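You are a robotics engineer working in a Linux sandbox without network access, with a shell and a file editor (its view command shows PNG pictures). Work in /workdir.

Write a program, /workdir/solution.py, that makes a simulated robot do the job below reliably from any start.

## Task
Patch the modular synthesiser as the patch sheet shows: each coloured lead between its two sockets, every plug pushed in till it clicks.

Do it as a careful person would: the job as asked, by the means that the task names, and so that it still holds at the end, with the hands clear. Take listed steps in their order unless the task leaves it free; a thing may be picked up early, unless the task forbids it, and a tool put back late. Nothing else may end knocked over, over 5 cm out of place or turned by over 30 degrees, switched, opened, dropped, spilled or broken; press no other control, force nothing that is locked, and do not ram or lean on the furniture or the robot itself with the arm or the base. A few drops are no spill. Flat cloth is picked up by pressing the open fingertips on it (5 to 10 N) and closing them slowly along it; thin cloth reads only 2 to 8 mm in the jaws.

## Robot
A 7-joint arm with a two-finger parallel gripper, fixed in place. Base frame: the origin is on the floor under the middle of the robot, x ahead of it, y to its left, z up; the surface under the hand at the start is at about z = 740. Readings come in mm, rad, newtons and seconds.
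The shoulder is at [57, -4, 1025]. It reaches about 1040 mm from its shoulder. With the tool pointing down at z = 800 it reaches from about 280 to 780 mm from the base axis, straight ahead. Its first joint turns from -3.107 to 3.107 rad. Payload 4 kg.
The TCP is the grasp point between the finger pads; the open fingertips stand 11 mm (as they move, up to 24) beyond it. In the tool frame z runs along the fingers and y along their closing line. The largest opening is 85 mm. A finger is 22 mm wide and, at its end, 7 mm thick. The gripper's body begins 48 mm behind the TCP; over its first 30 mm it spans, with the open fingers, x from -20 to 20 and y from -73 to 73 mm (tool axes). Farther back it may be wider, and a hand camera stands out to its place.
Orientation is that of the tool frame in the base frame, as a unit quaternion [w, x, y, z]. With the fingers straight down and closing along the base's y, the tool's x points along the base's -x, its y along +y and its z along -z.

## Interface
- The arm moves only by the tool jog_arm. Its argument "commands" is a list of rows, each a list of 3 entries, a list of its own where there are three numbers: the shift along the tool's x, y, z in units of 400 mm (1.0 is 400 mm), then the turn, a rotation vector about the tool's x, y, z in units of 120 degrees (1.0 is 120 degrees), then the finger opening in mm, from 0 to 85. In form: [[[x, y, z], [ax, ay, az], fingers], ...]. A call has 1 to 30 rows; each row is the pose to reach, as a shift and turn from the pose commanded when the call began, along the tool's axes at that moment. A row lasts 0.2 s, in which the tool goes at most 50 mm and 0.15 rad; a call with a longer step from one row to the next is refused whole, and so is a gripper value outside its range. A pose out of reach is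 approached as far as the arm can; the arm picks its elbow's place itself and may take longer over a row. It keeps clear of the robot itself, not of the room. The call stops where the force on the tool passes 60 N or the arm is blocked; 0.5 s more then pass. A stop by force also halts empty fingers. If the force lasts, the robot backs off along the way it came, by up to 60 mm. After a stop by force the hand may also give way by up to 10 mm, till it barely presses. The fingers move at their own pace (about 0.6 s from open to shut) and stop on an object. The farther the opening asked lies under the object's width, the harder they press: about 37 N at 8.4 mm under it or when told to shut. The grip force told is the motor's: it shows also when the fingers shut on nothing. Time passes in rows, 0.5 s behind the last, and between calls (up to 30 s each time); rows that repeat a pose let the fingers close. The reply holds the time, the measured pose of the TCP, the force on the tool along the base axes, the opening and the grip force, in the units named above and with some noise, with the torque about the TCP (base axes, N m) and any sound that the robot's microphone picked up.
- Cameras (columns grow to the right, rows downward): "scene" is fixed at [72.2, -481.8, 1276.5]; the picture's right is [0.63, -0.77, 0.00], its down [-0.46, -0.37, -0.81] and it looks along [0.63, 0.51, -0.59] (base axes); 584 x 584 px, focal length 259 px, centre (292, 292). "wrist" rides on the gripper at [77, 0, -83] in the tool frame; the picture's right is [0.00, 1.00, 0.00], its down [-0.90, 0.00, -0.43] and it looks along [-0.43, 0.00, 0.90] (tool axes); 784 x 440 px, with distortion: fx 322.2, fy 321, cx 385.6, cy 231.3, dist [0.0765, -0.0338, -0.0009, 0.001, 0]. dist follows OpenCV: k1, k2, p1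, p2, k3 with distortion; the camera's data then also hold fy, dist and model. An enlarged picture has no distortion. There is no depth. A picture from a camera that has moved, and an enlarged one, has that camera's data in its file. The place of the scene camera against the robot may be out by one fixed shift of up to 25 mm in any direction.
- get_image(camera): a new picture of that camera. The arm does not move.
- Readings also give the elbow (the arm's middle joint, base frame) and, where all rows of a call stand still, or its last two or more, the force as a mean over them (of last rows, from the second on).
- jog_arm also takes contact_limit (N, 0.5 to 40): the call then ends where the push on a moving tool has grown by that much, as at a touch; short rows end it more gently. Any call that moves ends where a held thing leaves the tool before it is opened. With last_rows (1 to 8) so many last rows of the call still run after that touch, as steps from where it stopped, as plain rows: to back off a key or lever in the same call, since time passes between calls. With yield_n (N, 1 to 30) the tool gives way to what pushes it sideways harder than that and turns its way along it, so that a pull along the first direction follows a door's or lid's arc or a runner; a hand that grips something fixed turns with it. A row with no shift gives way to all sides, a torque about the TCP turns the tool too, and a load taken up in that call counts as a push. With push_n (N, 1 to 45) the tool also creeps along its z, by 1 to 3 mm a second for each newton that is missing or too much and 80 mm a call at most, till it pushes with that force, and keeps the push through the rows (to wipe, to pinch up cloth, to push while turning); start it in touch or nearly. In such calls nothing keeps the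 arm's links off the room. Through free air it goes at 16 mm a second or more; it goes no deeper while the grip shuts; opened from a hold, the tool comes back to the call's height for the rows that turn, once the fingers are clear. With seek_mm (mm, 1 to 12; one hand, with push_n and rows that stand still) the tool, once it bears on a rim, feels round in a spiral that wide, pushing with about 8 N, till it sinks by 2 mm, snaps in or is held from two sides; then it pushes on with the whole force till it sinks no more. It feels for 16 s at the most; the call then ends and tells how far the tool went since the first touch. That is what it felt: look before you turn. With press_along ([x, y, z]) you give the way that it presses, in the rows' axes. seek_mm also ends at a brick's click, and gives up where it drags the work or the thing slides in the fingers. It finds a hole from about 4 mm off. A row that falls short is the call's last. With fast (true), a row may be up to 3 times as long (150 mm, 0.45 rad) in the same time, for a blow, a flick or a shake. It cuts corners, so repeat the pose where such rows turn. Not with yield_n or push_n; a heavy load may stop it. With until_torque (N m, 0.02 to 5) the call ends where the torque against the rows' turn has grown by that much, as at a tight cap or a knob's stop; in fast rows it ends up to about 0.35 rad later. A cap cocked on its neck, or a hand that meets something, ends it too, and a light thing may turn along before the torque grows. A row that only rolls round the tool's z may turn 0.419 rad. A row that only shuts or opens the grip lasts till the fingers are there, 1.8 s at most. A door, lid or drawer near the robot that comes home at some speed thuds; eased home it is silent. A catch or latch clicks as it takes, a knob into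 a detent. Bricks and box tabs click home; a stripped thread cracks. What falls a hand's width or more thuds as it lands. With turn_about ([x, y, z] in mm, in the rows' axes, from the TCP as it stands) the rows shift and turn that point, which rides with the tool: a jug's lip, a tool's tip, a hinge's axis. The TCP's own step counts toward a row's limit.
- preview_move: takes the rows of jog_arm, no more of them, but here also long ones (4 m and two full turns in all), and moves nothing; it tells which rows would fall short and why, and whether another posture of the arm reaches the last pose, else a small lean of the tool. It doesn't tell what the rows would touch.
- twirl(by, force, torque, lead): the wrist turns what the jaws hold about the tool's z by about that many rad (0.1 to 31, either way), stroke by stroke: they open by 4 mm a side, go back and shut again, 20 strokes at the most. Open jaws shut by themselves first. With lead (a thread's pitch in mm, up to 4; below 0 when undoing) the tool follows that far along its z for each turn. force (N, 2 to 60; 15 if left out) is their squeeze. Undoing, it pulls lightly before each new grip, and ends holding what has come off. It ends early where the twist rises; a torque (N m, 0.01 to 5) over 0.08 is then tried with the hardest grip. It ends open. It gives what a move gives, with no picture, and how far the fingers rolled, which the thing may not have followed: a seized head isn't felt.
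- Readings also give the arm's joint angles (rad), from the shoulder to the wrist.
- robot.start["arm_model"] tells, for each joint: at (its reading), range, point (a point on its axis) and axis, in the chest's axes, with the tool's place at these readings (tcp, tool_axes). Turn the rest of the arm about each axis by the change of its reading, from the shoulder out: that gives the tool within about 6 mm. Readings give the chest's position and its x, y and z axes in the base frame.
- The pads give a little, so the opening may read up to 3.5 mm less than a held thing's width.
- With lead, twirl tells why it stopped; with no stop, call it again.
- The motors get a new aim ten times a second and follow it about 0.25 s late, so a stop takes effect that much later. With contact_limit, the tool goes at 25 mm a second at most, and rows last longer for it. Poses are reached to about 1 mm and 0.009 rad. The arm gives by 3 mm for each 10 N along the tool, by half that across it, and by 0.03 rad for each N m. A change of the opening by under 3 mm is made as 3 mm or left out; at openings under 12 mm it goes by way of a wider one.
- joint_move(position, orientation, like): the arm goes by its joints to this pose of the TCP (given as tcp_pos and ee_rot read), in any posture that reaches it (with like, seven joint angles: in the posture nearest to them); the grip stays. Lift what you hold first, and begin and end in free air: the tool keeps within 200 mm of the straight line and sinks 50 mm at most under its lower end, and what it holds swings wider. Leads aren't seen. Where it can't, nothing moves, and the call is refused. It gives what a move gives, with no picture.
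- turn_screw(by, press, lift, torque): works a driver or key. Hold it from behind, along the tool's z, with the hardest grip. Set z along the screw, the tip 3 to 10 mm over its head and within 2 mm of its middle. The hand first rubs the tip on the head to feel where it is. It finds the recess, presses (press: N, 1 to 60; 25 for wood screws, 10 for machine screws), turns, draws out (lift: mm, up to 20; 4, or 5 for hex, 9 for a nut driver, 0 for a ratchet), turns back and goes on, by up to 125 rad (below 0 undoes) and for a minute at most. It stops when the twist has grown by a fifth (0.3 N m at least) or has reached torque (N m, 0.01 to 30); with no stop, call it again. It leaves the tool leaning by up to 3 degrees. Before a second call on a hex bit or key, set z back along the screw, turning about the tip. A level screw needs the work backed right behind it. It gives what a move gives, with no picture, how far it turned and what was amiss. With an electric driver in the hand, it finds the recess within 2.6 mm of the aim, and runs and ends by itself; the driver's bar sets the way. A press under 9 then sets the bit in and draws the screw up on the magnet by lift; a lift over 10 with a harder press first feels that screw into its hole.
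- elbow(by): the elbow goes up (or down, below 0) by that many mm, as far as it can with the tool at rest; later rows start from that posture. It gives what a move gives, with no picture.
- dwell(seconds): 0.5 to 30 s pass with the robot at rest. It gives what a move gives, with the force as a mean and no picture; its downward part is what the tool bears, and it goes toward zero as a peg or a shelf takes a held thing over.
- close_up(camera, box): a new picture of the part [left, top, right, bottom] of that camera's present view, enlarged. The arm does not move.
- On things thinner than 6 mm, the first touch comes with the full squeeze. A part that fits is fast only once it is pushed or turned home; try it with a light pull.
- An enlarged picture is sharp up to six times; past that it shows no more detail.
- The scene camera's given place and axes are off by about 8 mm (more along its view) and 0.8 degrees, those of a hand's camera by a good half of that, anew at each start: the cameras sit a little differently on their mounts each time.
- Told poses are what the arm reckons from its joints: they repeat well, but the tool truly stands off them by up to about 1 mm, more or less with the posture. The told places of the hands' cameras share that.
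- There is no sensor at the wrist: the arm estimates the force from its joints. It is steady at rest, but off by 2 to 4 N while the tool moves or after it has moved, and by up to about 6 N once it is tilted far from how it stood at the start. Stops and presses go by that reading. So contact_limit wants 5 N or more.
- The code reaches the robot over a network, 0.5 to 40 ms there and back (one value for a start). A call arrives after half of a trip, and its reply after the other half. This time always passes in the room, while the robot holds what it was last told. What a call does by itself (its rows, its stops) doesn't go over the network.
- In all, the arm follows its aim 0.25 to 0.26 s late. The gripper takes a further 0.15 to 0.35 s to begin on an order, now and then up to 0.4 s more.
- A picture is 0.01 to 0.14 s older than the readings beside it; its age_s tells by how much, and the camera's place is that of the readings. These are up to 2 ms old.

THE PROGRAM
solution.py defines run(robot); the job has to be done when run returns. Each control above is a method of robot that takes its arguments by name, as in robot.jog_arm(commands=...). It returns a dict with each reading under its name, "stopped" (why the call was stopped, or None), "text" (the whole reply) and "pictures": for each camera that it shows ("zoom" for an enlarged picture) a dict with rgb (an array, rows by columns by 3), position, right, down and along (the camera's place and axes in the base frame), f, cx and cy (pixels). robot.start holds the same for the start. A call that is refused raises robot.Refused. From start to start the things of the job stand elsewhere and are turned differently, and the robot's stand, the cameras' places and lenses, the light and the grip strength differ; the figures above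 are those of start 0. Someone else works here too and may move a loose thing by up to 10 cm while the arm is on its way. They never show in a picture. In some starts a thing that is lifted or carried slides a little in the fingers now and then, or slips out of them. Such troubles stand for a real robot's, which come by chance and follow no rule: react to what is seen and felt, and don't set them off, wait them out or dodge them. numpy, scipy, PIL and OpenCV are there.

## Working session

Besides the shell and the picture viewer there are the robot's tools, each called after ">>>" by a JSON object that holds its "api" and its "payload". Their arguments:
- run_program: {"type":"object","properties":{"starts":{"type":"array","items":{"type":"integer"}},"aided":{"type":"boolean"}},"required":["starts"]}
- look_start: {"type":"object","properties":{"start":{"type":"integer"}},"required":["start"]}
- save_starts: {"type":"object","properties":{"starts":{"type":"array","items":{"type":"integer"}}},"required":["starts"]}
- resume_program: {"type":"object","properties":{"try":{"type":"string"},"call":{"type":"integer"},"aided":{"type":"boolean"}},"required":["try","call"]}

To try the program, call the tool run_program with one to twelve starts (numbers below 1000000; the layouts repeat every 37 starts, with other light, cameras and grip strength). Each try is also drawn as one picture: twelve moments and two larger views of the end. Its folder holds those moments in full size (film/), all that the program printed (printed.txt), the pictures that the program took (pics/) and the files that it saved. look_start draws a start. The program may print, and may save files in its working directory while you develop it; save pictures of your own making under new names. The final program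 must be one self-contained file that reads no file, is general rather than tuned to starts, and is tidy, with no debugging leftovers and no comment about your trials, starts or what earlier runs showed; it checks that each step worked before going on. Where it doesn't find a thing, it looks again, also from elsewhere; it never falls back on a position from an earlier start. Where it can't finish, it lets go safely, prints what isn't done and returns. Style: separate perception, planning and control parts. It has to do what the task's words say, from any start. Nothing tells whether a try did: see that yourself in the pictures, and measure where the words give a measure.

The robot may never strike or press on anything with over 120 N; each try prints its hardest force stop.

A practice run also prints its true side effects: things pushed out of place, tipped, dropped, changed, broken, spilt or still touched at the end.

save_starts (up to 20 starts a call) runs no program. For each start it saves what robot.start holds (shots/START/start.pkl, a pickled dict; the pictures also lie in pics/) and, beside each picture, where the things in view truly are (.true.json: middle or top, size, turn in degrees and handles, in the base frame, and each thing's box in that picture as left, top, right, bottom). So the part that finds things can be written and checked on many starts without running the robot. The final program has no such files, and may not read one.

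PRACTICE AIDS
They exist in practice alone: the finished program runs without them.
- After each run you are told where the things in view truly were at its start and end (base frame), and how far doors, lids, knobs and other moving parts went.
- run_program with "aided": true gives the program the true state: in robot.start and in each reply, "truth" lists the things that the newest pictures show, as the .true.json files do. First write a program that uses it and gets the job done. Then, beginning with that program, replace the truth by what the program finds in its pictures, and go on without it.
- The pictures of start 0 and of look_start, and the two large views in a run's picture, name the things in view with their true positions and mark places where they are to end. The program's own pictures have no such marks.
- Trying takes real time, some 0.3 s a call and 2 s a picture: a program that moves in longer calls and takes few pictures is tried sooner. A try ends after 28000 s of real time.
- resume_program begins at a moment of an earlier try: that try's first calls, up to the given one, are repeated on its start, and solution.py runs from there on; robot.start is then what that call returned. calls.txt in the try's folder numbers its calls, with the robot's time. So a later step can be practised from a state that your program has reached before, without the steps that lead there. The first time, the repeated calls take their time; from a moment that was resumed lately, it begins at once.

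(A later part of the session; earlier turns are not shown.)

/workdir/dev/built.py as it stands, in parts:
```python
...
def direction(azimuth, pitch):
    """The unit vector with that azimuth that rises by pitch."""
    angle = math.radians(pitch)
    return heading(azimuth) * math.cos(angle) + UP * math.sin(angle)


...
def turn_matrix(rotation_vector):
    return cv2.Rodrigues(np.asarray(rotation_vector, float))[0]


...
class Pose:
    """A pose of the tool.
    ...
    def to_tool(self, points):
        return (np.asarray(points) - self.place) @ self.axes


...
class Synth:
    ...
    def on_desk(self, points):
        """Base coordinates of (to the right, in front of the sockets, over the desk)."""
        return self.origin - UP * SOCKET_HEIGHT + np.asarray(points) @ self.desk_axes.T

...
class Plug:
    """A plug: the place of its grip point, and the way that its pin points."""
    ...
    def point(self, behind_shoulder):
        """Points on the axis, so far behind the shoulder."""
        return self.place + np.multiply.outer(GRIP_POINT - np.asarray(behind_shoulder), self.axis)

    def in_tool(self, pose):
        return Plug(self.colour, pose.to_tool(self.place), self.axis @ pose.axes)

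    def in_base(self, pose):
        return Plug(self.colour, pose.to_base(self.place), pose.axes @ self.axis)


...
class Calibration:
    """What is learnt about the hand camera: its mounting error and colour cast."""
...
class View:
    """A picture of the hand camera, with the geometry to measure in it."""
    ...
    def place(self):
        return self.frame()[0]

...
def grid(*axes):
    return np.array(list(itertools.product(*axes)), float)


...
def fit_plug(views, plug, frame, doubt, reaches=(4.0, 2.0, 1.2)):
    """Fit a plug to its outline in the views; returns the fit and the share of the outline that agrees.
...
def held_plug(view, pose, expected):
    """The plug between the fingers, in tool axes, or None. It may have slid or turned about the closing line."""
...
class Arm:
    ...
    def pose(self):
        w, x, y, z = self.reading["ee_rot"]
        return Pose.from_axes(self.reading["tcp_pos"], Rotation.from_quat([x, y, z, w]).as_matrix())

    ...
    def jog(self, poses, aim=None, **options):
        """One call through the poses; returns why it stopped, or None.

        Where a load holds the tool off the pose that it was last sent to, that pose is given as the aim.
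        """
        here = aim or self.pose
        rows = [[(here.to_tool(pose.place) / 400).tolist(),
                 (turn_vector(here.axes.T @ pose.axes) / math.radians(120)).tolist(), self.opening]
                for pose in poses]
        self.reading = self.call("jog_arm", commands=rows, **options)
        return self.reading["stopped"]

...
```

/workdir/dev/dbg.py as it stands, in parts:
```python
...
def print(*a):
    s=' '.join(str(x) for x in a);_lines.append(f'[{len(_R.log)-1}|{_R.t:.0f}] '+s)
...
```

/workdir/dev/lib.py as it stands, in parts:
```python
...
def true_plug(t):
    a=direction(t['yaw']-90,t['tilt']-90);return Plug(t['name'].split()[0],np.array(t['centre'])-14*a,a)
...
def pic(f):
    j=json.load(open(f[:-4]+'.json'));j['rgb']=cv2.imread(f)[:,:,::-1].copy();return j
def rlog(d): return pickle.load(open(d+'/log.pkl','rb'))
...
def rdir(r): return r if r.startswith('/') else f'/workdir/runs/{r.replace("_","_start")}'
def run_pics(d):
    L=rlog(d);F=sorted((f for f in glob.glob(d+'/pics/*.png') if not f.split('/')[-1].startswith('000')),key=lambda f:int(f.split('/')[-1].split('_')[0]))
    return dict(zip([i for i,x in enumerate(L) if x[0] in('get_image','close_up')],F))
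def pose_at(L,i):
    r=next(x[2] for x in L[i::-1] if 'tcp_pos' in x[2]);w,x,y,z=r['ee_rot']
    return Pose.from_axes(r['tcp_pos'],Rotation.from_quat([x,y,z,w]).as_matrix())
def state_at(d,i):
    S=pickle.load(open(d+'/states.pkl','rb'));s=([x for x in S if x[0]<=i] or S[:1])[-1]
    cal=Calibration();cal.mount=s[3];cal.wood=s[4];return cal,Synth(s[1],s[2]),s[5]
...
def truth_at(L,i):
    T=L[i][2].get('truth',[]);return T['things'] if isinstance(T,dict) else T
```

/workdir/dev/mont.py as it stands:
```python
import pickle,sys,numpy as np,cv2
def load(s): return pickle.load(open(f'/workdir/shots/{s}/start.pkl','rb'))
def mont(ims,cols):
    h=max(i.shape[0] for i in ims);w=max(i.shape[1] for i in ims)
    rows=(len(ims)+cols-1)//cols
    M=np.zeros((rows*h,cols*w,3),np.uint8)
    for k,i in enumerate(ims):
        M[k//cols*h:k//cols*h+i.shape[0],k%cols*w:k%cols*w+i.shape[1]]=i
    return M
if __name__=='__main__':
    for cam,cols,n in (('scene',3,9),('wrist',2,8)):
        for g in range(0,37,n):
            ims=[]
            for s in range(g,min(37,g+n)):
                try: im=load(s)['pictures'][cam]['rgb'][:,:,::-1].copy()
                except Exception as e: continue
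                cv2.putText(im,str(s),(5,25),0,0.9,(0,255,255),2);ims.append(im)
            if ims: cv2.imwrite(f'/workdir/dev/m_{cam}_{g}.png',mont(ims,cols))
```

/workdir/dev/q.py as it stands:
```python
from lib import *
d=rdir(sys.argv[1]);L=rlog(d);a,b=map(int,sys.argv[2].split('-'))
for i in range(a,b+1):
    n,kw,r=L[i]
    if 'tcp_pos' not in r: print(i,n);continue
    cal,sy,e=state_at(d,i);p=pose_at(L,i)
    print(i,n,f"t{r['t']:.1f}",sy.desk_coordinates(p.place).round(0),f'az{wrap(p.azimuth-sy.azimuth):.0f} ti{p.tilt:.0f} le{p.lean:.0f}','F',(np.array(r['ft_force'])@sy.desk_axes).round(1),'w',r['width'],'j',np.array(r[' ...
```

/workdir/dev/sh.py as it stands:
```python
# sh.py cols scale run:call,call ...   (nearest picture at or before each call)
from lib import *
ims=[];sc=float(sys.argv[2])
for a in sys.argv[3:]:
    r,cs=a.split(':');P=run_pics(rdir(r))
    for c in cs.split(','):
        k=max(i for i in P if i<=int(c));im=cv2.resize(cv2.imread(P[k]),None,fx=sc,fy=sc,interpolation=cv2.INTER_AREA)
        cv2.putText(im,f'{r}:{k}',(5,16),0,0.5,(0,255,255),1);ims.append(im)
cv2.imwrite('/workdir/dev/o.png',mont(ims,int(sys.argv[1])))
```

```bash
cd /workdir/dev; cat > gr.py <<'E'
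from lib import *
import re
def grips(r):
    d=rdir(r);L=rlog(d);out=[]
    for l in open(d+'/trace.txt'):
        m=re.match(r'\[(\d+)\|\d+\]   sight_grip \[(.*)\] th(.*)',l)
        if not m: continue
        i=int(m[1]);p=pose_at(L,i);T=[true_plug(t) for t in truth_at(L,i) if 'plug' in t['name']]
        if not T: continue
        t=min(T,key=lambda t:np.linalg.norm(t.place-p.place)).in_tool(p)
        out.append((i,np.array(m[2].split(),float),float(m[3]),t))
    return out
if __name__=='__main__':
    for r in sys.argv[1:]:
        for i,g,th,t in grips(r):
            print(r,i,t.colour,g,th,'true',t.place.round(1),round(math.degrees(math.atan2(t.axis[2],-t.axis[0])),1),'err',(g-t.place).round(1))
E
python gr.py 023_113 | head -60; sed -n '/^\[124/,/^\[149/p' /workdir/runs/023_start113/trace.txt | cut -c1-150
```

```text
023_113 36 blue [ 3.4  1.3 19.4] 22.1 true [ 3.7  1.3 20.3] 22.1 err [-0.3 -0.  -0.9]
023_113 41 blue [ 5.2  0.3 17.2] 24.4 true [ 2.1 -1.1 20.3] 21.8 err [ 3.1  1.4 -3.1]
023_113 43 blue [ 6.   1.  16.3] 25.4 true [ 1.7 -0.5 19.6] 21.7 err [ 4.3  1.5 -3.3]
023_113 67 blue [ 2.6  0.7 18.9] 19.2 true [ 1.2  0.3 20. ] 17.6 err [ 1.4  0.4 -1.1]
023_113 70 blue [ 4.1  0.8 18.2] 19.6 true [ 0.8  5.2 19.5] 20.1 err [ 3.3 -4.4 -1.3]
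023_113 72 blue [ 4.6  0.9 17.7] 20.4 true [ 1.   4.5 19.6] 20.2 err [ 3.6 -3.6 -1.9]
023_113 107 red [ 4.8  1.5 19.2] 20.0 true [ 3.1  1.3 21.1] 17.8 err [ 1.7  0.2 -1.9]
023_113 114 red [ 4.2  0.4 19.3] 18.2 true [ 2.3 -1.7 20.7] 17.1 err [ 1.9  2.1 -1.4]
023_113 116 red [ 4.6  0.9 18.5] 18.8 true [ 1.6 -1.1 20.6] 16.6 err [ 3.   2.  -2.1]
023_113 140 red [ 6.8  0.6 15.5] 30.0 true [ 4.3 -0.7 19.7] 26.6 err [ 2.5  1.3 -4.2]
023_113 143 red [ 8.3  0.8 13.9] 31.7 true [-0.2  8.4 19.3] 36.3 err [ 8.5 -7.6 -5.4]
023_113 145 red [ 9.9  0.4 11.3] 34.2 true [-1.4  8.7 19.5] 40.4 err [11.3 -8.3 -8.2]
023_113 175 red [ 4.6  0.9 14.2] 28.2 true [ 0.5  0.7 18.5] 25.1 err [ 4.1  0.2 -4.3]
023_113 178 red [8.6 0.6 8.8] 31.5 true [-0.9  4.3 17.8] 28.0 err [ 9.5 -3.7 -9. ]
023_113 180 red [8.5 0.2 8.1] 32.3 true [-0.8  4.7 18.2] 27.6 err [  9.3  -4.5 -10.1]
023_113 209 red [ 5.2  0.7 15.6] 27.8 true [ 1.4 -1.  20. ] 24.3 err [ 3.8  1.7 -4.4]
023_113 212 red [ 6.3  0.4 13.8] 29.3 true [ 1.4  1.2 19.7] 25.0 err [ 4.9 -0.8 -5.9]
023_113 214 red [ 8.2  0.7 11.3] 31.8 true [ 0.3  1.3 19.9] 25.0 err [ 7.9 -0.6 -8.6]
023_113 243 red [ 8.   0.6 11. ] 30.9 true [ 1.2 -1.4 19.1] 25.0 err [ 6.8  2.  -8.1]
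023_113 246 red [ 7.8  0.4 10.9] 31.0 true [ 0.7  0.6 19.2] 24.3 err [ 7.1 -0.2 -8.3]
023_113 331 yellow [ 4.7  1.7 15.8] 6.0 true [ 5.8  0.1 16.8] -0.1 err [-1.1  1.6 -1. ]
023_113 359 yellow [ 0.   0.2 17.1] -175.1 true [-5.7  0.  22.4] -165.6 err [ 5.7  0.2 -5.3]
023_113 383 yellow [ 3.7  1.1 17.4] 19.2 true [ 3.7  0.5 19.8] 17.7 err [-0.   0.6 -2.4]
023_113 388 yellow [ 3.5  1.1 18.5] 17.8 true [ 1.9  0.1 19.9] 17.0 err [ 1.6  1.  -1.4]
023_113 390 yellow [ 4.1  0.8 17.9] 18.0 true [ 1.8 -0.5 19.5] 16.3 err [ 2.3  1.3 -1.6]
023_113 414 yellow [ 4.5  0.6 18.1] 29.3 true [ 2.4 -0.9 21.5] 26.8 err [ 2.1  1.5 -3.4]
023_113 417 yellow [ 6.9  0.9 15.3] 31.1 true [ -4.4 -10.7  20.5] 47.1 err [11.3 11.6 -5.2]
023_113 419 yellow [ 7.2  0.7 14.9] 31.7 true [ -4.1 -11.   20.5] 47.8 err [11.3 11.7 -5.6]
023_113 444 green [ 3.9  1.3 18. ] 19.9 true [ 3.5  0.4 19.8] 18.3 err [ 0.4  0.9 -1.8]
023_113 450 green [ 5.3  0.5 16.6] 20.8 true [ 2.1 -1.4 19.5] 17.7 err [ 3.2  1.9 -2.9]
023_113 452 green [ 5.1  0.5 17.8] 19.8 true [ 2.4 -1.1 20. ] 17.4 err [ 2.7  1.6 -2.2]
023_113 476 green [ 1.8  0.8 20.4] 18.4 true [ 1.1 -0.3 20.9] 18.0 err [ 0.7  1.1 -0.5]
023_113 479 green [ 4.1  0.8 18.4] 20.6 true [ 0.2  3.3 21.2] 20.1 err [ 3.9 -2.5 -2.8]
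023_113 481 green [ 5.   0.8 17.4] 21.2 true [ 0.5  3.6 20.9] 20.5 err [ 4.5 -2.8 -3.5]
023_113 505 purple [ 2.9  1.3 19.4] 18.5 true [ 1.8  0.5 20. ] 17.8 err [ 1.1  0.8 -0.6]
023_113 510 purple [ 5.4  0.8 17. ] 20.7 true [ 2.  -1.8 20.7] 16.7 err [ 3.4  2.6 -3.7]
023_113 512 purple [ 6.   0.9 16.1] 21.5 true [ 2.4 -0.8 19.9] 17.4 err [ 3.6  1.7 -3.8]
023_113 586 purple [ 2.8  0.9 19.5] -1.9 true [ 3.  -0.4 18.7] -0.1 err [-0.2  1.3  0.8]
023_113 610 purple [ 3.8  1.1 19.9] 18.8 true [-24.2   1.1  30.2] -162.2 err [ 28.    0.  -10.3]
023_113 613 purple [ 5.5  0.7 18.2] 20.4 true [-12.9 -12.1  16.2] 104.9 err [18.4 12.8  2. ]
023_113 615 purple [ 6.5  0.5 16.9] 21.8 true [-12.7 -11.6  16.6] 106.4 err [19.2 12.1  0.3]
023_113 643 red [11.6  0.8 10.4] 28.7 true [ 2.9 -0.2 21.9] 16.4 err [  8.7   1.  -11.5]
[124|386]   gaps {4: 0.6, 6: 2.8, 5: -3.8}
[124|386] survey 3 r(-151,115,79) y(-378,133,165) g(-301,170,-160) g(-343,185,-164) p(434,0,-140) p(467,-32,-138)
[124|386] make red@[-151.  115.    7.] az79 tilt27.0 f0 l0 -> 1 parkNone turn-79 
[132|411]   plug [-151.   115.6    7.3] az78.7 p-0.1
[134|412]   plug [-151.3  115.6    7.4] az78.9 p-0.0
[140|421]   sight_grip [ 6.8  0.6 15.5] th30.0
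[143|432]   sight_grip [ 8.3  0.8 13.9] th31.7
[143|432]   socket [-0.3  0.3 -0. ]
[145|434]   sight_grip [ 9.9  0.4 11.3] th34.2
[146|434] lay_down  1 [ 6.8  0.6 15.5] th30.0 None
[146|434] bring_back
[149|442] Setback: the panel is not where it was seen
```

```bash
cd /workdir/dev; python - <<'E'
from lib import *
d=rdir('023_113');L=rlog(d)
for i in (140,143,145,417,613):
    p=pose_at(L,i)
    T=[t for t in truth_at(L,i) if 'plug' in t['name']]
    t=min(T,key=lambda t:np.linalg.norm(np.array(t['centre'])-p.place));print(i,t,p.to_tool(t['centre']),p.azimuth,p.tilt)
E
rm -f o.png; python sh.py 3 0.66 023_113:140,143,145,243,302,532
```

```text
140 {'name': 'red synthesiser plug', 'centre': [248.0, 523.0, 773.0], 'size': [15.0, 15.0, 74.0], 'yaw': -155.0, 'tilt': 90, 'foot_top_z': [763.0, 783.0]} [-8.25 -1.14 25.95] 116.63753156790659 26.637531567906578
143 {'name': 'red synthesiser plug', 'centre': [274.0, 586.0, 833.0], 'size': [15.0, 15.0, 74.0], 'yaw': 82.0, 'tilt': 59, 'foot_top_z': [805.0, 861.0]} [-9.06 -0.17 25.85] 37.961843858293335 -4.640107930085105
145 {'name': 'red synthesiser plug', 'centre': [282.0, 592.0, 827.0], 'size': [15.0, 15.0, 74.0], 'yaw': 76.0, 'tilt': 58, 'foot_top_z': [799.0, 855.0]} [-9.42 -0.55 26.28] 37.507539194750485 -5.005389198603209
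417 {'name': 'yellow synthesiser plug', 'centre': [296.0, 557.0, 834.0], 'size': [15.0, 15.0, 74.0], 'yaw': -171.0, 'tilt': 58, 'foot_top_z': [806.0, 861.0]} [-10.81  -0.27  27.37] 37.62141728842817 -5.620183428918052
613 {'name': 'purple synthesiser plug', 'centre': [493.0, 298.0, 836.0], 'size': [15.0, 15.0, 74.0], 'yaw': -118.0, 'tilt': 56, 'foot_top_z': [808.0, 864.0]} [-10.51  -1.62  25.15] 37.663990712459274 -16.283514159461074
```

View /workdir/dev/o.png

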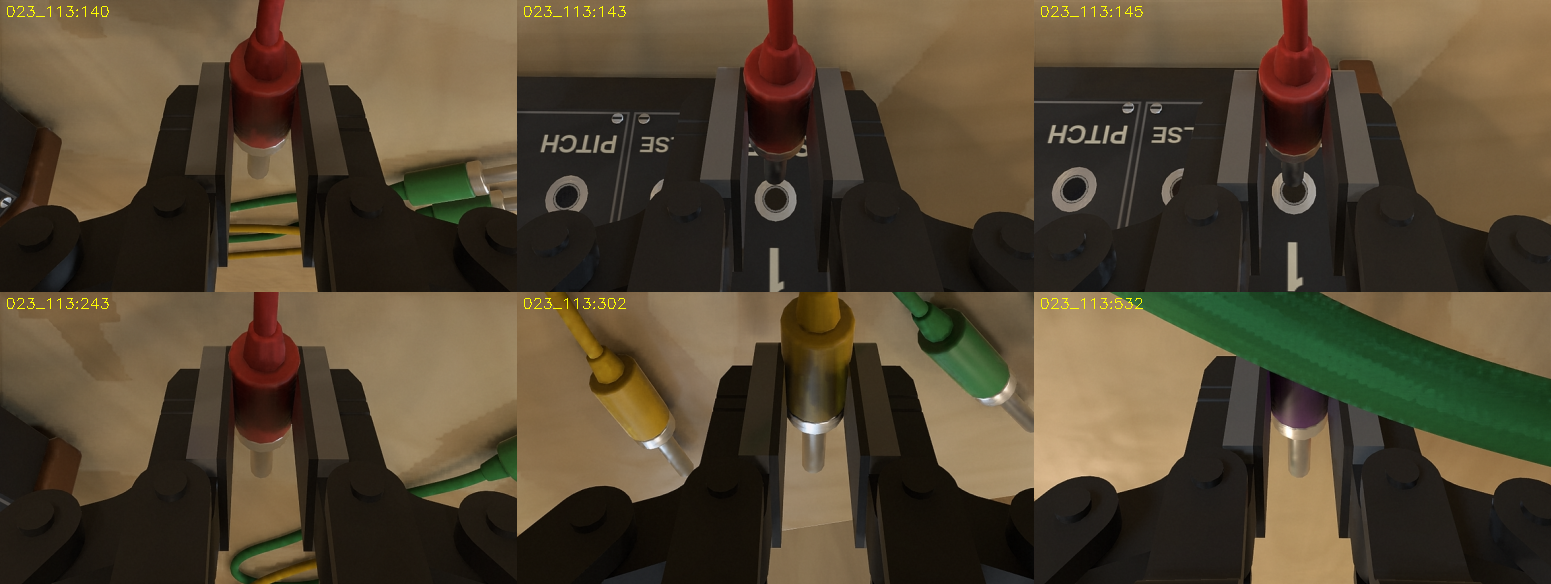

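```bash
cd /workdir/dev; cat > gr.py <<'E'
from lib import *
import re
def cases(r):
    d=rdir(r);L=rlog(d);out=[];last=None;P=run_pics(d);grip0=None
    S=pickle.load(open(d+'/states.pkl','rb'))
    for l in open(d+'/trace.txt'):
        m=re.match(r'\[(\d+)\|\d+\] make (\w+)@',l)
        if m: col=m[2];n=0
        m=re.match(r'\[(\d+)\|\d+\]   plug \[(.*)\] az(.*) p(.*)',l)
        if m:
            cal,sy,e=state_at(d,int(m[1]))
            last=(int(m[1]),Plug(col,sy.on_desk(np.array(m[2].split(),float)),direction(sy.azimuth+float(m[3]),float(m[4]))));grip0=None
        m=re.match(r'\[(\d+)\|\d+\]   sight_grip ',l)
        if not m: continue
        i=int(m[1])
        if grip0 is None:
            k=next(k for k in range(last[0],i) if L[k][0]=='jog_arm' and L[k][1]['commands'][-1][2]==0)
            grip0=last[1].in_tool(pose_at(L,k-1))
        p=pose_at(L,i);T=[t for t in truth_at(L,i) if 'plug' in t['name']]
        if not T: continue
        t=min(T,key=lambda t:np.linalg.norm(np.array(t['centre'])-p.place))
        c=p.to_tool(t['centre'])
        if np.linalg.norm(c)>45 or grip0.axis[0]>0 or abs(p.lean)>3: continue
        th=math.radians(p.tilt-(t['tilt']-90));a=np.array([-math.cos(th),0,math.sin(th)])
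        out.append(dict(run=r,call=i,n=n,pose=(p.place,p.azimuth,p.tilt,p.lean),grip0=(col,grip0.place,grip0.axis),true=(col,c-14*a,a),file=P[i],cal=(state_at(d,i)[0].mount,state_at(d,i)[0].wood)));n+=1
    return out
if __name__=='__main__':
    C=[]
    for d in sorted(glob.glob('/workdir/runs/02[23]_start*')):
        try: C+=cases(d)
        except Exception as e: print(d,repr(e))
    pickle.dump(C,open('grips.pkl','wb'));print(len(C))
E
python gr.py; nproc
cat > gr2.py <<'E'
from lib import *
from multiprocessing import Pool
C=pickle.load(open('grips.pkl','rb'))
th=lambda p:math.degrees(math.atan2(p.axis[2],-p.axis[0]))
def view(c):
    cal=Calibration();cal.mount,cal.wood=c['cal'];return View(pic(c['file']),cal)
def err(g,t):
    up=np.array([t.axis[2],0,-t.axis[0]]);tip=g.point(-30)-t.point(-30)
    return [*(g.place-t.place),th(g)-th(t),tip@up,tip@t.axis]
def report(name,E,sel=None):
    E=np.array([e if e is not None else [np.nan]*6 for e in E]);
    for nm,m in (('first',np.array([c['n']==0 for c in C])),('later',np.array([c['n']>0 for c in C]))):
        e=E[m];print(f'{name:10s}',nm,'none',np.isnan(e[:,0]).sum(),'mean',np.nanmean(e,0),'sd',np.nanstd(e,0),'p98',np.nanpercentile(np.abs(e),98,axis=0))
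    return E
def f0(c): return err(Plug(*c['grip0']),Plug(*c['true']))
def f1(c):
    g=held_plug(view(c),Pose(*c['pose']),Plug(*c['grip0']));return g and err(g,Plug(*c['true']))
if __name__=='__main__':
    with Pool(4) as P:
        E0=report('grasp',P.map(f0,C));report('anchored',P.map(f1,C))
    for c,e in zip(C,E0):
        if abs(e[3])>6 or np.abs(e[[0,2]]).max()>4: print(c['run'][-12:],c['call'],c['n'],e)
E
python gr2.py
```

```text
782
2
grasp      first none 0 mean [-0.7  -0.07 -0.56  0.62 -0.18  0.49] sd [1.78 0.69 1.28 2.15 2.17 1.86] p98 [2.53 1.64 3.55 7.81 6.07 2.8 ]
grasp      later none 0 mean [-0.6  -0.07 -0.56  1.49  0.61  0.35] sd [1.69 0.7  1.22 2.1  2.13 1.73] p98 [2.43 1.64 3.65 8.49 6.98 2.51]
anchored   first none 0 mean [ 0.22  0.36 -1.71  2.13  0.33 -0.82] sd [1.69 0.79 1.78 3.58 3.18 2.  ] p98 [ 3.95  2.    6.41 13.67 13.26  5.75]
anchored   later none 2 mean [ 1.05  0.24 -1.97  2.44  0.64 -1.69] sd [1.34 0.79 1.52 1.83 1.48 1.71] p98 [4.06 1.97 4.91 6.26 2.59 5.93]
/022_start13 208 1 [-0.85 -0.2   2.61 10.29 11.59  0.36]
/022_start13 210 2 [-0.71 -0.58  1.96 10.53 11.17  0.09]
/022_start22 147 0 [-1.7   0.16 -1.21  8.5   6.07  0.92]
/022_start22 150 1 [-1.36  0.15 -0.54  8.46  6.75  0.69]
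/022_start22 152 2 [-1.91  0.04 -0.55  8.28  6.48  1.26]
/022_start28 120 0 [-20.53  -0.9    4.4    4.82   3.8   20.81]
/022_start28 123 1 [-19.88   1.16   4.43   4.45   3.53  20.21]
/022_start29 137 0 [ 2.19  0.03 -1.69  7.43  5.33 -2.89]
/022_start29 140 1 [ 2.48 -0.62 -1.2   8.54  6.8  -3.21]
/022_start29 142 2 [ 2.25 -1.01 -1.51  8.1   6.07 -2.99]
/022_start77 36 0 [-0.7  -0.52 -0.05  8.3   7.42  0.16]
/022_start77 116 0 [-1.17  0.47  0.    6.5   5.46  0.8 ]
/022_start77 119 1 [-0.42  0.43 -0.32  9.44  7.96 -0.35]
/022_start77 121 2 [-0.89  0.5  -0.66  9.62  7.69  0.01]
/022_start77 372 0 [ 0.17  0.01  0.45 13.49 12.29 -1.68]
/022_start89 203 0 [-1.55 -0.88 -2.92  7.39  3.41  0.57]
/022_start89 206 1 [-1.42 -0.56 -3.69  7.87  3.11  0.28]
/022_start89 208 2 [-1.34 -0.69 -3.29  7.79  3.45  0.28]
/022_start92 111 0 [ 0.19  1.09 -1.38  8.4   6.12 -0.97]
/022_start92 114 1 [ 0.06  0.49 -0.56  8.43  6.93 -0.7 ]
/022_start92 116 2 [-0.24 -0.21 -1.73  8.59  5.87 -0.62]
023_start112 36 1 [-1.38 -0.91 -0.14  9.8   8.34  0.6 ]
023_start112 38 2 [-2.25 -1.04 -0.53 10.06  8.07  1.37]
023_start112 95 0 [-2.09  0.63 -0.4   7.55  6.07  1.59]
023_start113 643 0 [-0.42  2.15 -2.82 10.56  6.52 -1.26]
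023_start124 30 0 [-0.5  -0.63 -2.92  9.82  5.91  0.24]
023_start125 483 1 [-0.44 -1.23 -0.34  6.09  4.98  0.07]
023_start125 485 2 [ 0.07 -0.77 -1.61  6.71  4.39 -0.74]
023_start125 595 1 [-0.51 -0.46 -1.04  9.31  7.15 -0.32]
023_start125 597 2 [-1.34 -0.5  -0.78  9.19  7.18  0.55]
023_start126 304 0 [ 0.11 -1.03 -8.53  0.1  -7.98 -2.76]
023_start126 310 1 [-0.04 -1.08 -8.1   0.72 -7.1  -2.4 ]
023_start126 312 2 [ 0.51 -0.22 -8.13  0.6  -7.06 -2.95]
023_start126 647 0 [  1.42   0.19  -8.1   -7.03 -14.1   -2.8 ]
023_start129 126 0 [-0.48 -1.64 -0.06  6.3   5.59  0.18]
023_start129 209 0 [ 11.71   1.97  -7.03  -1.99  -4.35 -13.44]
023_start129 212 1 [ 10.97   3.38  -6.39  -1.68  -3.79 -12.51]
023_start129 215 2 [ 10.92   3.61  -6.84  -2.26  -4.62 -12.66]
023_start131 57 0 [-0.86  0.35 -1.57  7.8   5.22  0.1 ]
023_start131 60 1 [-1.95 -0.13 -1.78  7.41  4.47  1.16]
023_start131 62 2 [-1.09  0.08 -1.34  8.19  5.76  0.33]
023_start138 85 1 [-0.63 -1.27 -4.09  1.01 -3.19 -0.61]
023_start138 87 2 [-0.29 -0.68 -4.17  1.1  -3.1  -0.95]
023_start138 111 0 [-0.24  0.75 -4.04  0.1  -3.83 -1.02]
023_start138 282 0 [-13.9    0.26  -1.21   6.29   1.68  13.09]
023_start138 285 1 [-13.91   0.7   -1.76   5.96   0.77  12.99]
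023_start138 287 2 [-13.51   0.8   -1.63   6.32   1.38  12.62]
```

```bash
cd /workdir/dev; cat > gr3.py <<'E'
from gr2 import *
import built
def held(view,pose,expected,pen,doubt,thr):
    def fit(along,down,turn):
        guess=Plug(expected.colour,expected.place+expected.axis*along+(0,0,down),turn_matrix((0,math.radians(turn),0))@expected.axis)
        plug,ag=fit_plug([view],guess.in_base(pose),pose.axes,doubt);plug=plug.in_tool(pose)
        return plug,ag,ag-pen*np.linalg.norm(plug.place-expected.place)
    plug,ag,_=fit(0,0,0)
    if ag<thr: plug,ag,_=max(itertools.starmap(fit,grid((0,-7,7,-14,14),(0,-4,4),(0,-15,15))),key=lambda f:f[2])
    return plug if ag>0.6 else None
V={'r7.1':(7.1,0.012,(6,1.5,4,10,1),0.8),'r7.3':(7.3,0.012,(6,1.5,4,10,1),0.8),'r7.5':(7.5,0.012,(6,1.5,4,10,1),0.8),'r7.3t':(7.3,0.012,(3,1.5,2,8,1),0.8),'r7.1t':(7.1,0.012,(3,1.5,2,8,1),0.8)}
def f(c):
    v=view(c);out=[]
    for r,pen,doubt,thr in V.values():
        built.BODY_RADIUS=r
        g=held(v,Pose(*c['pose']),Plug(*c['grip0']),pen,doubt,thr);out.append(g and err(g,Plug(*c['true'])))
    return out
if __name__=='__main__':
    with Pool(2) as P: R=P.map(f,C)
    for k,n in enumerate(V):
        E=report(n,[r[k] for r in R])
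        print([(c['run'][-12:],c['call'],e.round(0).tolist()) for c,e in zip(C,E) if c['n']>0 and not (abs(e[4])<3.5 and abs(e[5])<6)])
E
time python gr3.py
```

```text
r7.1       first none 0 mean [ 0.03  0.36 -1.51  2.27  0.63 -0.62] sd [1.61 0.79 1.64 3.85 3.4  1.88] p98 [ 3.54  2.    5.21 17.33 15.24  5.33]
r7.1       later none 3 mean [ 1.    0.24 -1.86  2.25  0.54 -1.57] sd [1.17 0.79 1.28 1.26 0.97 1.43] p98 [3.56 1.96 4.32 4.86 2.5  4.8 ]
[('023_start112', 225, [nan, nan, nan, nan, nan, nan]), ('023_start113', 180, [6.0, 1.0, -7.0, 4.0, 0.0, -8.0]), ('023_start129', 212, [nan, nan, nan, nan, nan, nan]), ('023_start129', 215, [nan, nan, nan, nan, nan, nan])]
r7.3       first none 1 mean [-1.03  0.36 -0.06  2.07  1.54  0.81] sd [1.51 0.8  1.66 3.33 2.79 1.78] p98 [ 3.35  2.07  3.71 14.23 12.26  3.89]
r7.3       later none 3 mean [-0.11  0.24 -0.33  2.21  1.65 -0.07] sd [1.24 0.8  1.45 1.44 0.99 1.55] p98 [2.67 1.93 3.37 5.21 3.62 3.52]
[('/022_start28', 65, [-1.0, -0.0, 1.0, 3.0, 4.0, 1.0]), ('/022_start28', 67, [0.0, -1.0, 1.0, 3.0, 4.0, -0.0]), ('/022_start28', 123, [-0.0, 1.0, 2.0, 2.0, 4.0, 1.0]), ('/022_start28', 277, [2.0, -0.0, -0.0, 4.0, 4.0, -2.0]), ('/022_start77', 121, [0.0, -0.0, -1.0, 5.0, 4.0, -1.0]), ('/022_start77', 315, [-0.0, -1.0, -1.0, 5.0, 4.0, -0.0]), ('/022_start92', 85, [2.0, 1.0, -1.0, 5.0, 4.0, -3.0]), ('/022_start92', 87, [2.0, 1.0, -1.0, 5.0, 4.0, -2.0]), ('/022_start92', 465, [2.0, 1.0, -2.0, 6.0, 4.0, -3.0]), ('/022_start92', 467, [3.0, 2.0, -2.0, 6.0, 4.0, -4.0]), ('/022_start92', 492, [2.0, 2.0, 1.0, 3.0, 4.0, -2.0]), ('023_start112', 225, [nan, nan, nan, nan, nan, nan]), ('023_start113', 180, [7.0, 1.0, -8.0, 7.0, 1.0, -10.0]), ('023_start113', 246, [4.0, 0.0, -5.0, 5.0, 2.0, -6.0]), ('023_start116', 35, [2.0, -0.0, -0.0, 4.0, 4.0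, -2.0]), ('023_start116', 37, [2.0, -0.0, -1.0, 5.0, 4.0, -3.0]), ('023_start129', 212, [nan, nan, nan, nan, nan, nan]), ('023_start129', 215, [nan, nan, nan, nan, nan, nan])]
r7.5       first none 0 mean [-1.91  0.36  1.16  2.42  2.76  1.96] sd [1.84 0.81 2.12 4.04 3.14 2.37] p98 [ 5.12  2.11  5.18 17.24 13.4   5.74]
r7.5       later none 1 mean [-1.06  0.25  0.99  2.42  2.82  1.19] sd [1.55 0.81 1.87 2.11 1.44 2.09] p98 [3.79 1.97 4.38 6.17 4.95 4.55]
[('/022_start13', 89, [1.0, -0.0, -0.0, 4.0, 4.0, -1.0]), ('/022_start13', 177, [-0.0, 0.0, 0.0, 4.0, 4.0, 0.0]), ('/022_start13', 208, [-1.0, 1.0, 3.0, 1.0, 4.0, 2.0]), ('/022_start13', 239, [0.0, 0.0, -0.0, 4.0, 4.0, -0.0]), ('/022_start13', 272, [1.0, 0.0, -1.0, 6.0, 4.0, -1.0]), ('/022_start13', 274, [-1.0, 1.0, 1.0, 5.0, 6.0, 1.0]), ('/022_start13', 297, [-1.0, 0.0, 2.0, 2.0, 4.0, 1.0]), ('/022_start27', 115, [1.0, 1.0, -2.0, 6.0, 4.0, -2.0]), ('/022_start27', 117, [1.0, 1.0, -1.0, 4.0, 4.0, -1.0]), ('/022_start27', 140, [2.0, 1.0, -2.0, 7.0, 5.0, -3.0]), ('/022_start27', 142, [1.0, 2.0, -0.0, 5.0, 4.0, -1.0]), ('/022_start27', 251, [0.0, 1.0, 0.0, 5.0, 4.0, -0.0]), ('/022_start27', 253, [1.0, 1.0, -1.0, 5.0, 4.0, -1.0]), ('/022_start27', 282, [1.0, 1.0, -1.0, 5.0, 4.0, -1.0]), ('/022_start27', 311, [1.0, 2.0, -0.0, 4.0, 4.0, -2.0]), ('/022_start27', 402, [1.0, 1.0, -1.0, 6.0, 4.0, -2.0]), ('/022_start27', 472, [-0.0, 1.0, 1.0, 4.0, 4.0, 0.0]), ('/022_start27', 474, [0.0, 1.0, -0.0, 5.0, 4.0, -0.0]), ('/022_start27', 507, [0.0, 2.0, -0.0, 5.0, 4.0, -0.0]), ('/022_start27', 568, [1.0, 1.0, -1.0, 5.0, 4.0, -2.0]), ('/022_start28', 40, [-1.0, -1.0, 2.0, 3.0, 4.0, 2.0]), ('/022_start28', 42, [-1.0, -1.0, 3.0, 3.0, 5.0, 1.0]), ('/022_start28', 65, [-2.0, -0.0, 3.0, 2.0, 5.0, 2.0]), ('/022_start28', 67, [-0.0, -0.0, 1.0,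 5.0, 5.0, 0.0]), ('/022_start28', 97, [-0.0, -0.0, 3.0, 2.0, 4.0, 1.0]), ('/022_start28', 99, [-1.0, -1.0, 2.0, 3.0, 4.0, 1.0]), ('/022_start28', 123, [-1.0, 1.0, 3.0, 2.0, 4.0, 2.0]), ('/022_start28', 151, [0.0, -0.0, 2.0, 3.0, 5.0, 0.0]), ('/022_start28', 153, [-2.0, -0.0, 3.0, 1.0, 4.0, 2.0]), ('/022_start28', 185, [-1.0, -1.0, 2.0, 3.0, 4.0, 1.0]), ('/022_start28', 187, [-2.0, -1.0, 4.0, 1.0, 4.0, 2.0]), ('/022_start28', 210, [-1.0, -2.0, 2.0, 2.0, 4.0, 1.0]), ('/022_start28', 212, [-1.0, -2.0, 3.0, 2.0, 4.0, 2.0]), ('/022_start28', 246, [-1.0, -0.0, 1.0, 4.0, 4.0, 1.0]), ('/022_start28', 248, [-0.0, -1.0, 1.0, 4.0, 5.0, 0.0]), ('/022_start28', 275, [-0.0, -0.0, 2.0, 3.0, 4.0, 1.0]), ('/022_start28', 277, [0.0, -0.0, 2.0, 3.0, 5.0, -0.0]), ('/022_start28', 313, [-1.0, -0.0, 2.0, 2.0, 4.0, 2.0]), ('/022_start28', 342, [-2.0, -0.0, 4.0, 0.0, 4.0, 4.0]), ('/022_start29', 110, [-0.0, 0.0, -0.0, 4.0, 4.0, 0.0]), ('/022_start51', 83, [-1.0, -1.0, 2.0, 3.0, 4.0, 1.0]), ('/022_start51', 110, [-1.0, -1.0, 1.0, 3.0, 4.0, 2.0]), ('/022_start51', 442, [-1.0, -1.0, 1.0, 4.0, 4.0, 1.0]), ('/022_start51', 444, [-1.0, -1.0, 1.0, 4.0, 4.0, 1.0]), ('/022_start51', 473, [-1.0, -0.0, 1.0, 3.0, 4.0, 2.0]), ('/022_start51', 475, [-0.0, -0.0, 1.0, 3.0, 4.0, 1.0]), ('/022_start51', 718, [-1.0, -0.0, 1.0, 4.0, 4.0, 1.0]), ('/022_start77', 94, [-0.0, 0.0, -1.0, 5.0, 4.0, -0.0]), ('/022_start77', 119, [-0.0, 0.0, 2.0, 4.0, 5.0, 1.0]), ('/022_start77', 121, [-1.0, -0.0, 1.0, 3.0, 4.0, 1.0]), ('/022_start77', 315, [0.0, -0.0, -1.0, 5.0, 4.0, -1.0]), ('/022_start77', 405, [2.0, 0.0, -2.0, 6.0, 5.0, -3.0]), ('/022_start77', 407, [-1.0, 0.0, 1.0, 4.0, 4.0, 1.0]), ('/022_start77', 431, [1.0, 0.0, -0.0, 5.0, 4.0, -1.0]), ('/022_start77', 433, [1.0, 0.0, -1.0, 5.0, 4.0, -1.0]), ('/022_start92', 85, [1.0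, 1.0, 1.0, 5.0, 5.0, -1.0]), ('/022_start92', 87, [1.0, 1.0, -0.0, 5.0, 5.0, -1.0]), ('/022_start92', 114, [1.0, 2.0, -0.0, 6.0, 6.0, -1.0]), ('/022_start92', 116, [-0.0, 1.0, 1.0, 4.0, 4.0, 0.0]), ('/022_start92', 152, [1.0, 1.0, 0.0, 5.0, 4.0, -1.0]), ('/022_start92', 179, [0.0, 1.0, 3.0, 1.0, 4.0, 1.0]), ('/022_start92', 181, [2.0, 1.0, 0.0, 4.0, 4.0, -2.0]), ('/022_start92', 266, [-0.0, 2.0, 1.0, 4.0, 4.0, 0.0]), ('/022_start92', 268, [-0.0, 1.0, 0.0, 4.0, 4.0, 0.0]), ('/022_start92', 297, [-0.0, 2.0, 1.0, 3.0, 4.0, 1.0]), ('/022_start92', 399, [2.0, 1.0, -2.0, 6.0, 4.0, -3.0]), ('/022_start92', 465, [-0.0, 1.0, 2.0, 3.0, 4.0, 1.0]), ('/022_start92', 467, [2.0, 2.0, -1.0, 5.0, 5.0, -2.0]), ('/022_start92', 490, [1.0, 1.0, -1.0, 5.0, 4.0, -2.0]), ('/022_start92', 492, [1.0, 2.0, 2.0, 3.0, 5.0, -0.0]), ('023_start112', 36, [-1.0, 0.0, 2.0, 3.0, 5.0, 2.0]), ('023_start112', 38, [-3.0, 1.0, 2.0, 3.0, 4.0, 3.0]), ('023_start112', 225, [10.0, 2.0, -16.0, 6.0, -6.0, -16.0]), ('023_start113', 43, [1.0, 2.0, 1.0, 2.0, 4.0, -0.0]), ('023_start113', 72, [0.0, 2.0, 1.0, 4.0, 4.0, -0.0]), ('023_start113', 143, [2.0, 1.0, -2.0, 5.0, 4.0, -3.0]), ('023_start113', 178, [7.0, 1.0, -7.0, 7.0, 3.0, -9.0]), ('023_start113', 246, [4.0, 0.0, -4.0, 6.0, 4.0, -5.0]), ('023_start114', 398, [-1.0, -0.0, -1.0, 6.0, 4.0, 0.0]), ('023_start116', 35, [1.0, -0.0, 0.0, 5.0, 5.0, -1.0]), ('023_start116', 37, [1.0, -0.0, 1.0, 5.0, 6.0, -1.0]), ('023_start116', 61, [0.0, -0.0, 2.0, 3.0, 4.0, 0.0]), ('023_start116', 63, [-1.0, -0.0, 1.0, 3.0, 4.0, 1.0]), ('023_start116', 93, [-1.0, -0.0, 2.0, 2.0, 4.0, 1.0]), ('023_start116', 95, [-0.0, -1.0, 2.0, 2.0, 4.0, 1.0]), ('023_start116', 118, [-1.0, -1.0, 3.0, 2.0, 4.0, 1.0]), ('023_start116', 156, [-1.0, -0.0, 2.0, 2.0, 4.0, 1.0]), ('023_start116', 158, [-0.0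, -0.0, 2.0, 3.0, 4.0, 1.0]), ('023_start116', 185, [0.0, -0.0, 2.0, 2.0, 4.0, 0.0]), ('023_start116', 187, [-0.0, 0.0, 2.0, 3.0, 5.0, 1.0]), ('023_start116', 216, [1.0, -0.0, 0.0, 4.0, 5.0, -1.0]), ('023_start116', 218, [1.0, -0.0, 1.0, 4.0, 4.0, -0.0]), ('023_start116', 241, [1.0, -0.0, 0.0, 4.0, 4.0, -1.0]), ('023_start116', 243, [-0.0, 0.0, 2.0, 2.0, 4.0, 1.0]), ('023_start116', 276, [-1.0, -0.0, 4.0, 1.0, 4.0, 2.0]), ('023_start116', 278, [1.0, -1.0, 0.0, 4.0, 4.0, -1.0]), ('023_start116', 305, [-2.0, 0.0, 4.0, 1.0, 4.0, 3.0]), ('023_start116', 307, [-1.0, -0.0, 3.0, 2.0, 4.0, 2.0]), ('023_start125', 79, [-1.0, 0.0, 2.0, 3.0, 4.0, 2.0]), ('023_start125', 483, [-1.0, -0.0, 1.0, 4.0, 5.0, 1.0]), ('023_start125', 485, [-2.0, 0.0, 2.0, 2.0, 4.0, 2.0]), ('023_start125', 508, [-1.0, 0.0, 1.0, 4.0, 4.0, 1.0]), ('023_start125', 539, [-1.0, 1.0, 1.0, 4.0, 4.0, 1.0]), ('023_start125', 595, [-2.0, 0.0, 3.0, 2.0, 4.0, 3.0]), ('023_start125', 597, [-4.0, -0.0, 4.0, 1.0, 4.0, 4.0]), ('023_start125', 626, [-3.0, 1.0, 4.0, 1.0, 4.0, 4.0]), ('023_start126', 85, [-0.0, 1.0, 1.0, 4.0, 4.0, 0.0]), ('023_start126', 113, [1.0, 1.0, -1.0, 6.0, 4.0, -1.0]), ('023_start126', 310, [2.0, -1.0, -2.0, 7.0, 4.0, -3.0]), ('023_start126', 312, [2.0, 0.0, -3.0, 7.0, 4.0, -4.0]), ('023_start129', 212, [7.0, 3.0, -4.0, 29.0, 23.0, -14.0]), ('023_start129', 215, [nan, nan, nan, nan, nan, nan]), ('023_start131', 62, [-0.0, -0.0, -2.0, 8.0, 5.0, -1.0]), ('023_start132', 71, [-2.0, 0.0, 5.0, 0.0, 4.0, 4.0]), ('023_start132', 132, [-1.0, -1.0, 1.0, 4.0, 4.0, 1.0]), ('023_start132', 134, [-1.0, 0.0, 3.0, 2.0, 4.0, 2.0]), ('023_start132', 157, [-2.0, 0.0, 3.0, 2.0, 4.0, 2.0]), ('023_start132', 159, [-1.0, 1.0, 2.0, 3.0, 4.0, 1.0]), ('023_start132', 219, [-1.0, -0.0, 3.0, 2.0, 4.0, 2.0]), ('023_start132', 282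, [-1.0, -0.0, 2.0, 2.0, 4.0, 2.0]), ('023_start132', 318, [0.0, 0.0, -0.0, 5.0, 4.0, -1.0]), ('023_start138', 85, [1.0, -1.0, -1.0, 6.0, 5.0, -1.0]), ('023_start138', 87, [0.0, -1.0, -0.0, 5.0, 4.0, -0.0]), ('023_start138', 114, [1.0, -0.0, -1.0, 5.0, 4.0, -2.0]), ('023_start138', 116, [0.0, -0.0, -0.0, 4.0, 4.0, -1.0]), ('023_start138', 255, [0.0, 0.0, 0.0, 4.0, 4.0, -0.0])]
r7.3t      first none 1 mean [-0.96  0.35 -0.16  2.15  1.54  0.75] sd [1.48 0.8  1.42 2.65 2.53 1.63] p98 [ 3.32  2.06  3.75 11.25  8.98  3.75]
r7.3t      later none 3 mean [-0.2   0.24 -0.2   2.1   1.62  0.07] sd [0.97 0.8  1.03 1.36 1.16 1.07] p98 [2.26 1.93 2.23 4.58 3.47 2.64]
[('/022_start28', 65, [-0.0, -0.0, 1.0, 3.0, 4.0, 1.0]), ('/022_start28', 67, [0.0, -1.0, 1.0, 3.0, 4.0, -0.0]), ('/022_start28', 277, [2.0, -0.0, 0.0, 3.0, 4.0, -1.0]), ('/022_start92', 492, [2.0, 2.0, 1.0, 3.0, 4.0, -2.0]), ('023_start112', 36, [0.0, 0.0, -0.0, 4.0, 4.0, -0.0]), ('023_start112', 225, [nan, nan, nan, nan, nan, nan]), ('023_start113', 178, [-4.0, 1.0, -1.0, 21.0, 16.0, -0.0]), ('023_start113', 180, [4.0, 1.0, -5.0, 5.0, 1.0, -6.0]), ('023_start116', 35, [1.0, -0.0, 0.0, 4.0, 4.0, -1.0]), ('023_start116', 37, [1.0, -0.0, 1.0, 3.0, 4.0, -1.0]), ('023_start125', 595, [-0.0, 0.0, 0.0, 4.0, 4.0, 0.0]), ('023_start126', 312, [4.0, 0.0, -6.0, 9.0, 3.0, -7.0]), ('023_start129', 212, [nan, nan, nan, nan, nan, nan]), ('023_start129', 215, [nan, nan, nan, nan, nan, nan])]
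r7.1t      first none 1 mean [-0.35  0.35 -0.99  1.6   0.41 -0.05] sd [1.56 0.79 1.41 3.36 2.96 1.64] p98 [ 3.72  1.95  5.22 13.62 10.29  4.4 ]
r7.1t      later none 3 mean [ 0.43  0.24 -1.    1.31  0.35 -0.73] sd [1.01 0.79 1.1  1.06 0.94 1.17] p98 [2.56 1.95 2.93 3.77 2.17 3.34]
[('023_start112', 225, [nan, nan, nan, nan, nan, nan]), ('023_start113', 180, [7.0, 1.0, -8.0, 5.0, -0.0, -9.0]), ('023_start113', 246, [5.0, 0.0, -5.0, 4.0, 1.0, -7.0]), ('023_start126', 312, [7.0, 0.0, -10.0, 11.0, 2.0, -11.0]), ('023_start129', 212, [nan, nan, nan, nan, nan, nan]), ('023_start129', 215, [nan, nan, nan, nan, nan, nan])]
real	1m19.016s
user	2m29.234s
sys	0m3.237s
```

```bash
cd /workdir/dev; python q.py 023_113 627-654 | cut -c1-210; rm -f o.png; python sh.py 3 0.66 023_113:627,635,637,643,654,658
```

```text
627 get_image
628 joint_move t1621.1 [455. 233. 410.] az-46 ti22 le-24 F [ 0.6 -3.1 -4.1] w 85.1 j [ 0.22  0.18 -0.02  1.48 -2.59 -1.3  -0.42] {} 0 
629 joint_move t1624.8 [332.  98. 811.] az-26 ti86 le-6 F [-0.5 -2.9 -6. ] w 85.1 j [ 0.39 -0.21  0.03  1.48 -2.57 -0.27 -0.43] {} 0 
630 joint_move t1634.1 [299.  84. 799.] az-18 ti88 le28 F [-0.7 -4.2 -4.6] w 85.1 j [ 0.4  -0.21  0.04  1.48  0.13  0.26  2.54] {} 0 
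631 joint_move t1637.8 [ 67. 142. 368.] az-20 ti11 le2 F [ 0.3 -1.  -1.5] w 85.1 j [ 0.8   0.18 -0.08  1.48  0.1   1.31  2.56] {} 0 
632 joint_move t1640.0 [ 43. 139. 215.] az-16 ti12 le6 F [-1.2 -1.7 -1.4] w 85.1 j [ 0.71  0.29 -0.19  1.86  0.09  0.77  2.57] {} 0 
633 jog_arm t1641.7 [ 44. 139. 215.] az-16 ti12 le6 F [-1.2 -1.8 -1.3] w 36.5 j [ 0.71  0.29 -0.19  1.86  0.09  0.77  2.57] {} 2 
634 jog_arm t1643.4 [ 86. 153. 152.] az-16 ti26 le-0 F [-0.2 -2.3 -3.2] w 36.5 j [1.09 0.31 0.18 2.22 0.7  0.29 1.95] {} 6 
635 close_up
636 jog_arm t1645.1 [ 24. 131. 114.] az-13 ti16 le-0 F [-0.1 -2.3 -3.7] w 36.5 j [ 0.92  0.49 -0.1   1.98  0.42  0.48  2.21] {} 6 
637 close_up
638 jog_arm t1646.5 [ 24. 131. 114.] az-13 ti16 le-0 F [ 0.1 -2.4 -3.8] w 24.3 j [ 0.92  0.49 -0.1   1.98  0.42  0.48  2.21] {} 2 
639 jog_arm t1648.1 [ 44. 135.  57.] az-14 ti16 le0 F [-1.9 -3.2 -2.7] w 24.3 j [0.97 0.59 0.02 2.08 0.53 0.26 2.11] {} 5 
640 jog_arm t1650.5 [ 44. 135.  29.] az-14 ti16 le0 F [ 1.2 -3.6 -0.9] w 24.3 j [1.02 0.66 0.09 2.09 0.56 0.17 2.06] {'contact_limit': 7.0} 6 
641 jog_arm t1652.0 [ 42. 135.  29.] az-14 ti17 le-0 F [-0.7 -3.5  1.3] w 16.0 j [1.04 0.66 0.11 2.1  0.56 0.16 2.06] {} 2 
642 jog_arm t1653.6 [ 44. 136.  55.] az-13 ti16 le0 F [-3.2 -1.4  1.2] w 16.0 j [0.97 0.6  0.02 2.08 0.55 0.25 2.09] {'contact_limit': 14.0} 2 
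643 close_up
644 jog_arm t1659.5 [ 45. 132. 164.] az-14 ti11 le5 F [ 1.3 -6.9 -4.2] w 16.0 j [ 0.59  0.41 -0.35  1.9   0.25  0.66  2.46] {'contact_limit': 14.0} 18 stopped in row 6: the force on the tool changed by as much 
645 jog_arm t1661.4 [ 41. 137.  59.] az-13 ti17 le0 F [-0.3 -1.4 -1.3] w 16.0 j [0.98 0.58 0.02 2.09 0.58 0.24 2.05] {} 7 
646 jog_arm t1662.3 [ 45. 136.  51.] az-14 ti16 le0 F [-0.3  0.1 -1.7] w 16.0 j [0.96 0.61 0.01 2.08 0.58 0.24 2.06] {} 2 
647 jog_arm t1663.2 [ 42. 134.  54.] az-13 ti17 le0 F [-0.9 -2.1  1.5] w 16.0 j [0.96 0.6  0.01 2.08 0.58 0.25 2.06] {'contact_limit': 14.0} 2 
648 jog_arm t1665.0 [ 42. 134.  37.] az-14 ti16 le-0 F [-4.8 -2.3  2.3] w 16.0 j [1.   0.64 0.04 2.08 0.6  0.22 2.02] {'contact_limit': 7.0} 6 stopped in row 4: the force on the tool changed by as much a
649 jog_arm t1667.0 [ 42. 134.  38.] az-14 ti16 le-0 F [-0.4 -1.7 -2.5] w 25.0 j [1.   0.64 0.05 2.08 0.6  0.22 2.02] {} 2 
650 jog_arm t1668.5 [ 43. 140.  70.] az-14 ti16 le-0 F [ 1.  -0.9 -3.2] w 25.0 j [ 0.95  0.56 -0.03  2.07  0.57  0.32  2.06] {} 5 
651 jog_arm t1670.4 [ 41. 137. 209.] az-14 ti12 le6 F [ -3.2 -11.9 -18.7] w 24.0 j [ 0.58  0.32 -0.36  1.86  0.18  0.76  2.52] {} 7 
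652 joint_move t1672.5 [  2. 155. 294.] az0 ti6 le0 F [  1.   -4.1 -21.3] w 24.3 j [ 0.44  0.37 -0.76  1.56  0.31  1.23  2.56] {} 0 
653 jog_arm t1675.0 [  2. 155. 294.] az0 ti6 le1 F [-1.6 -3.4 -3.3] w 84.8 j [ 0.44  0.37 -0.76  1.56  0.31  1.23  2.56] {} 2 
654 get_image
```

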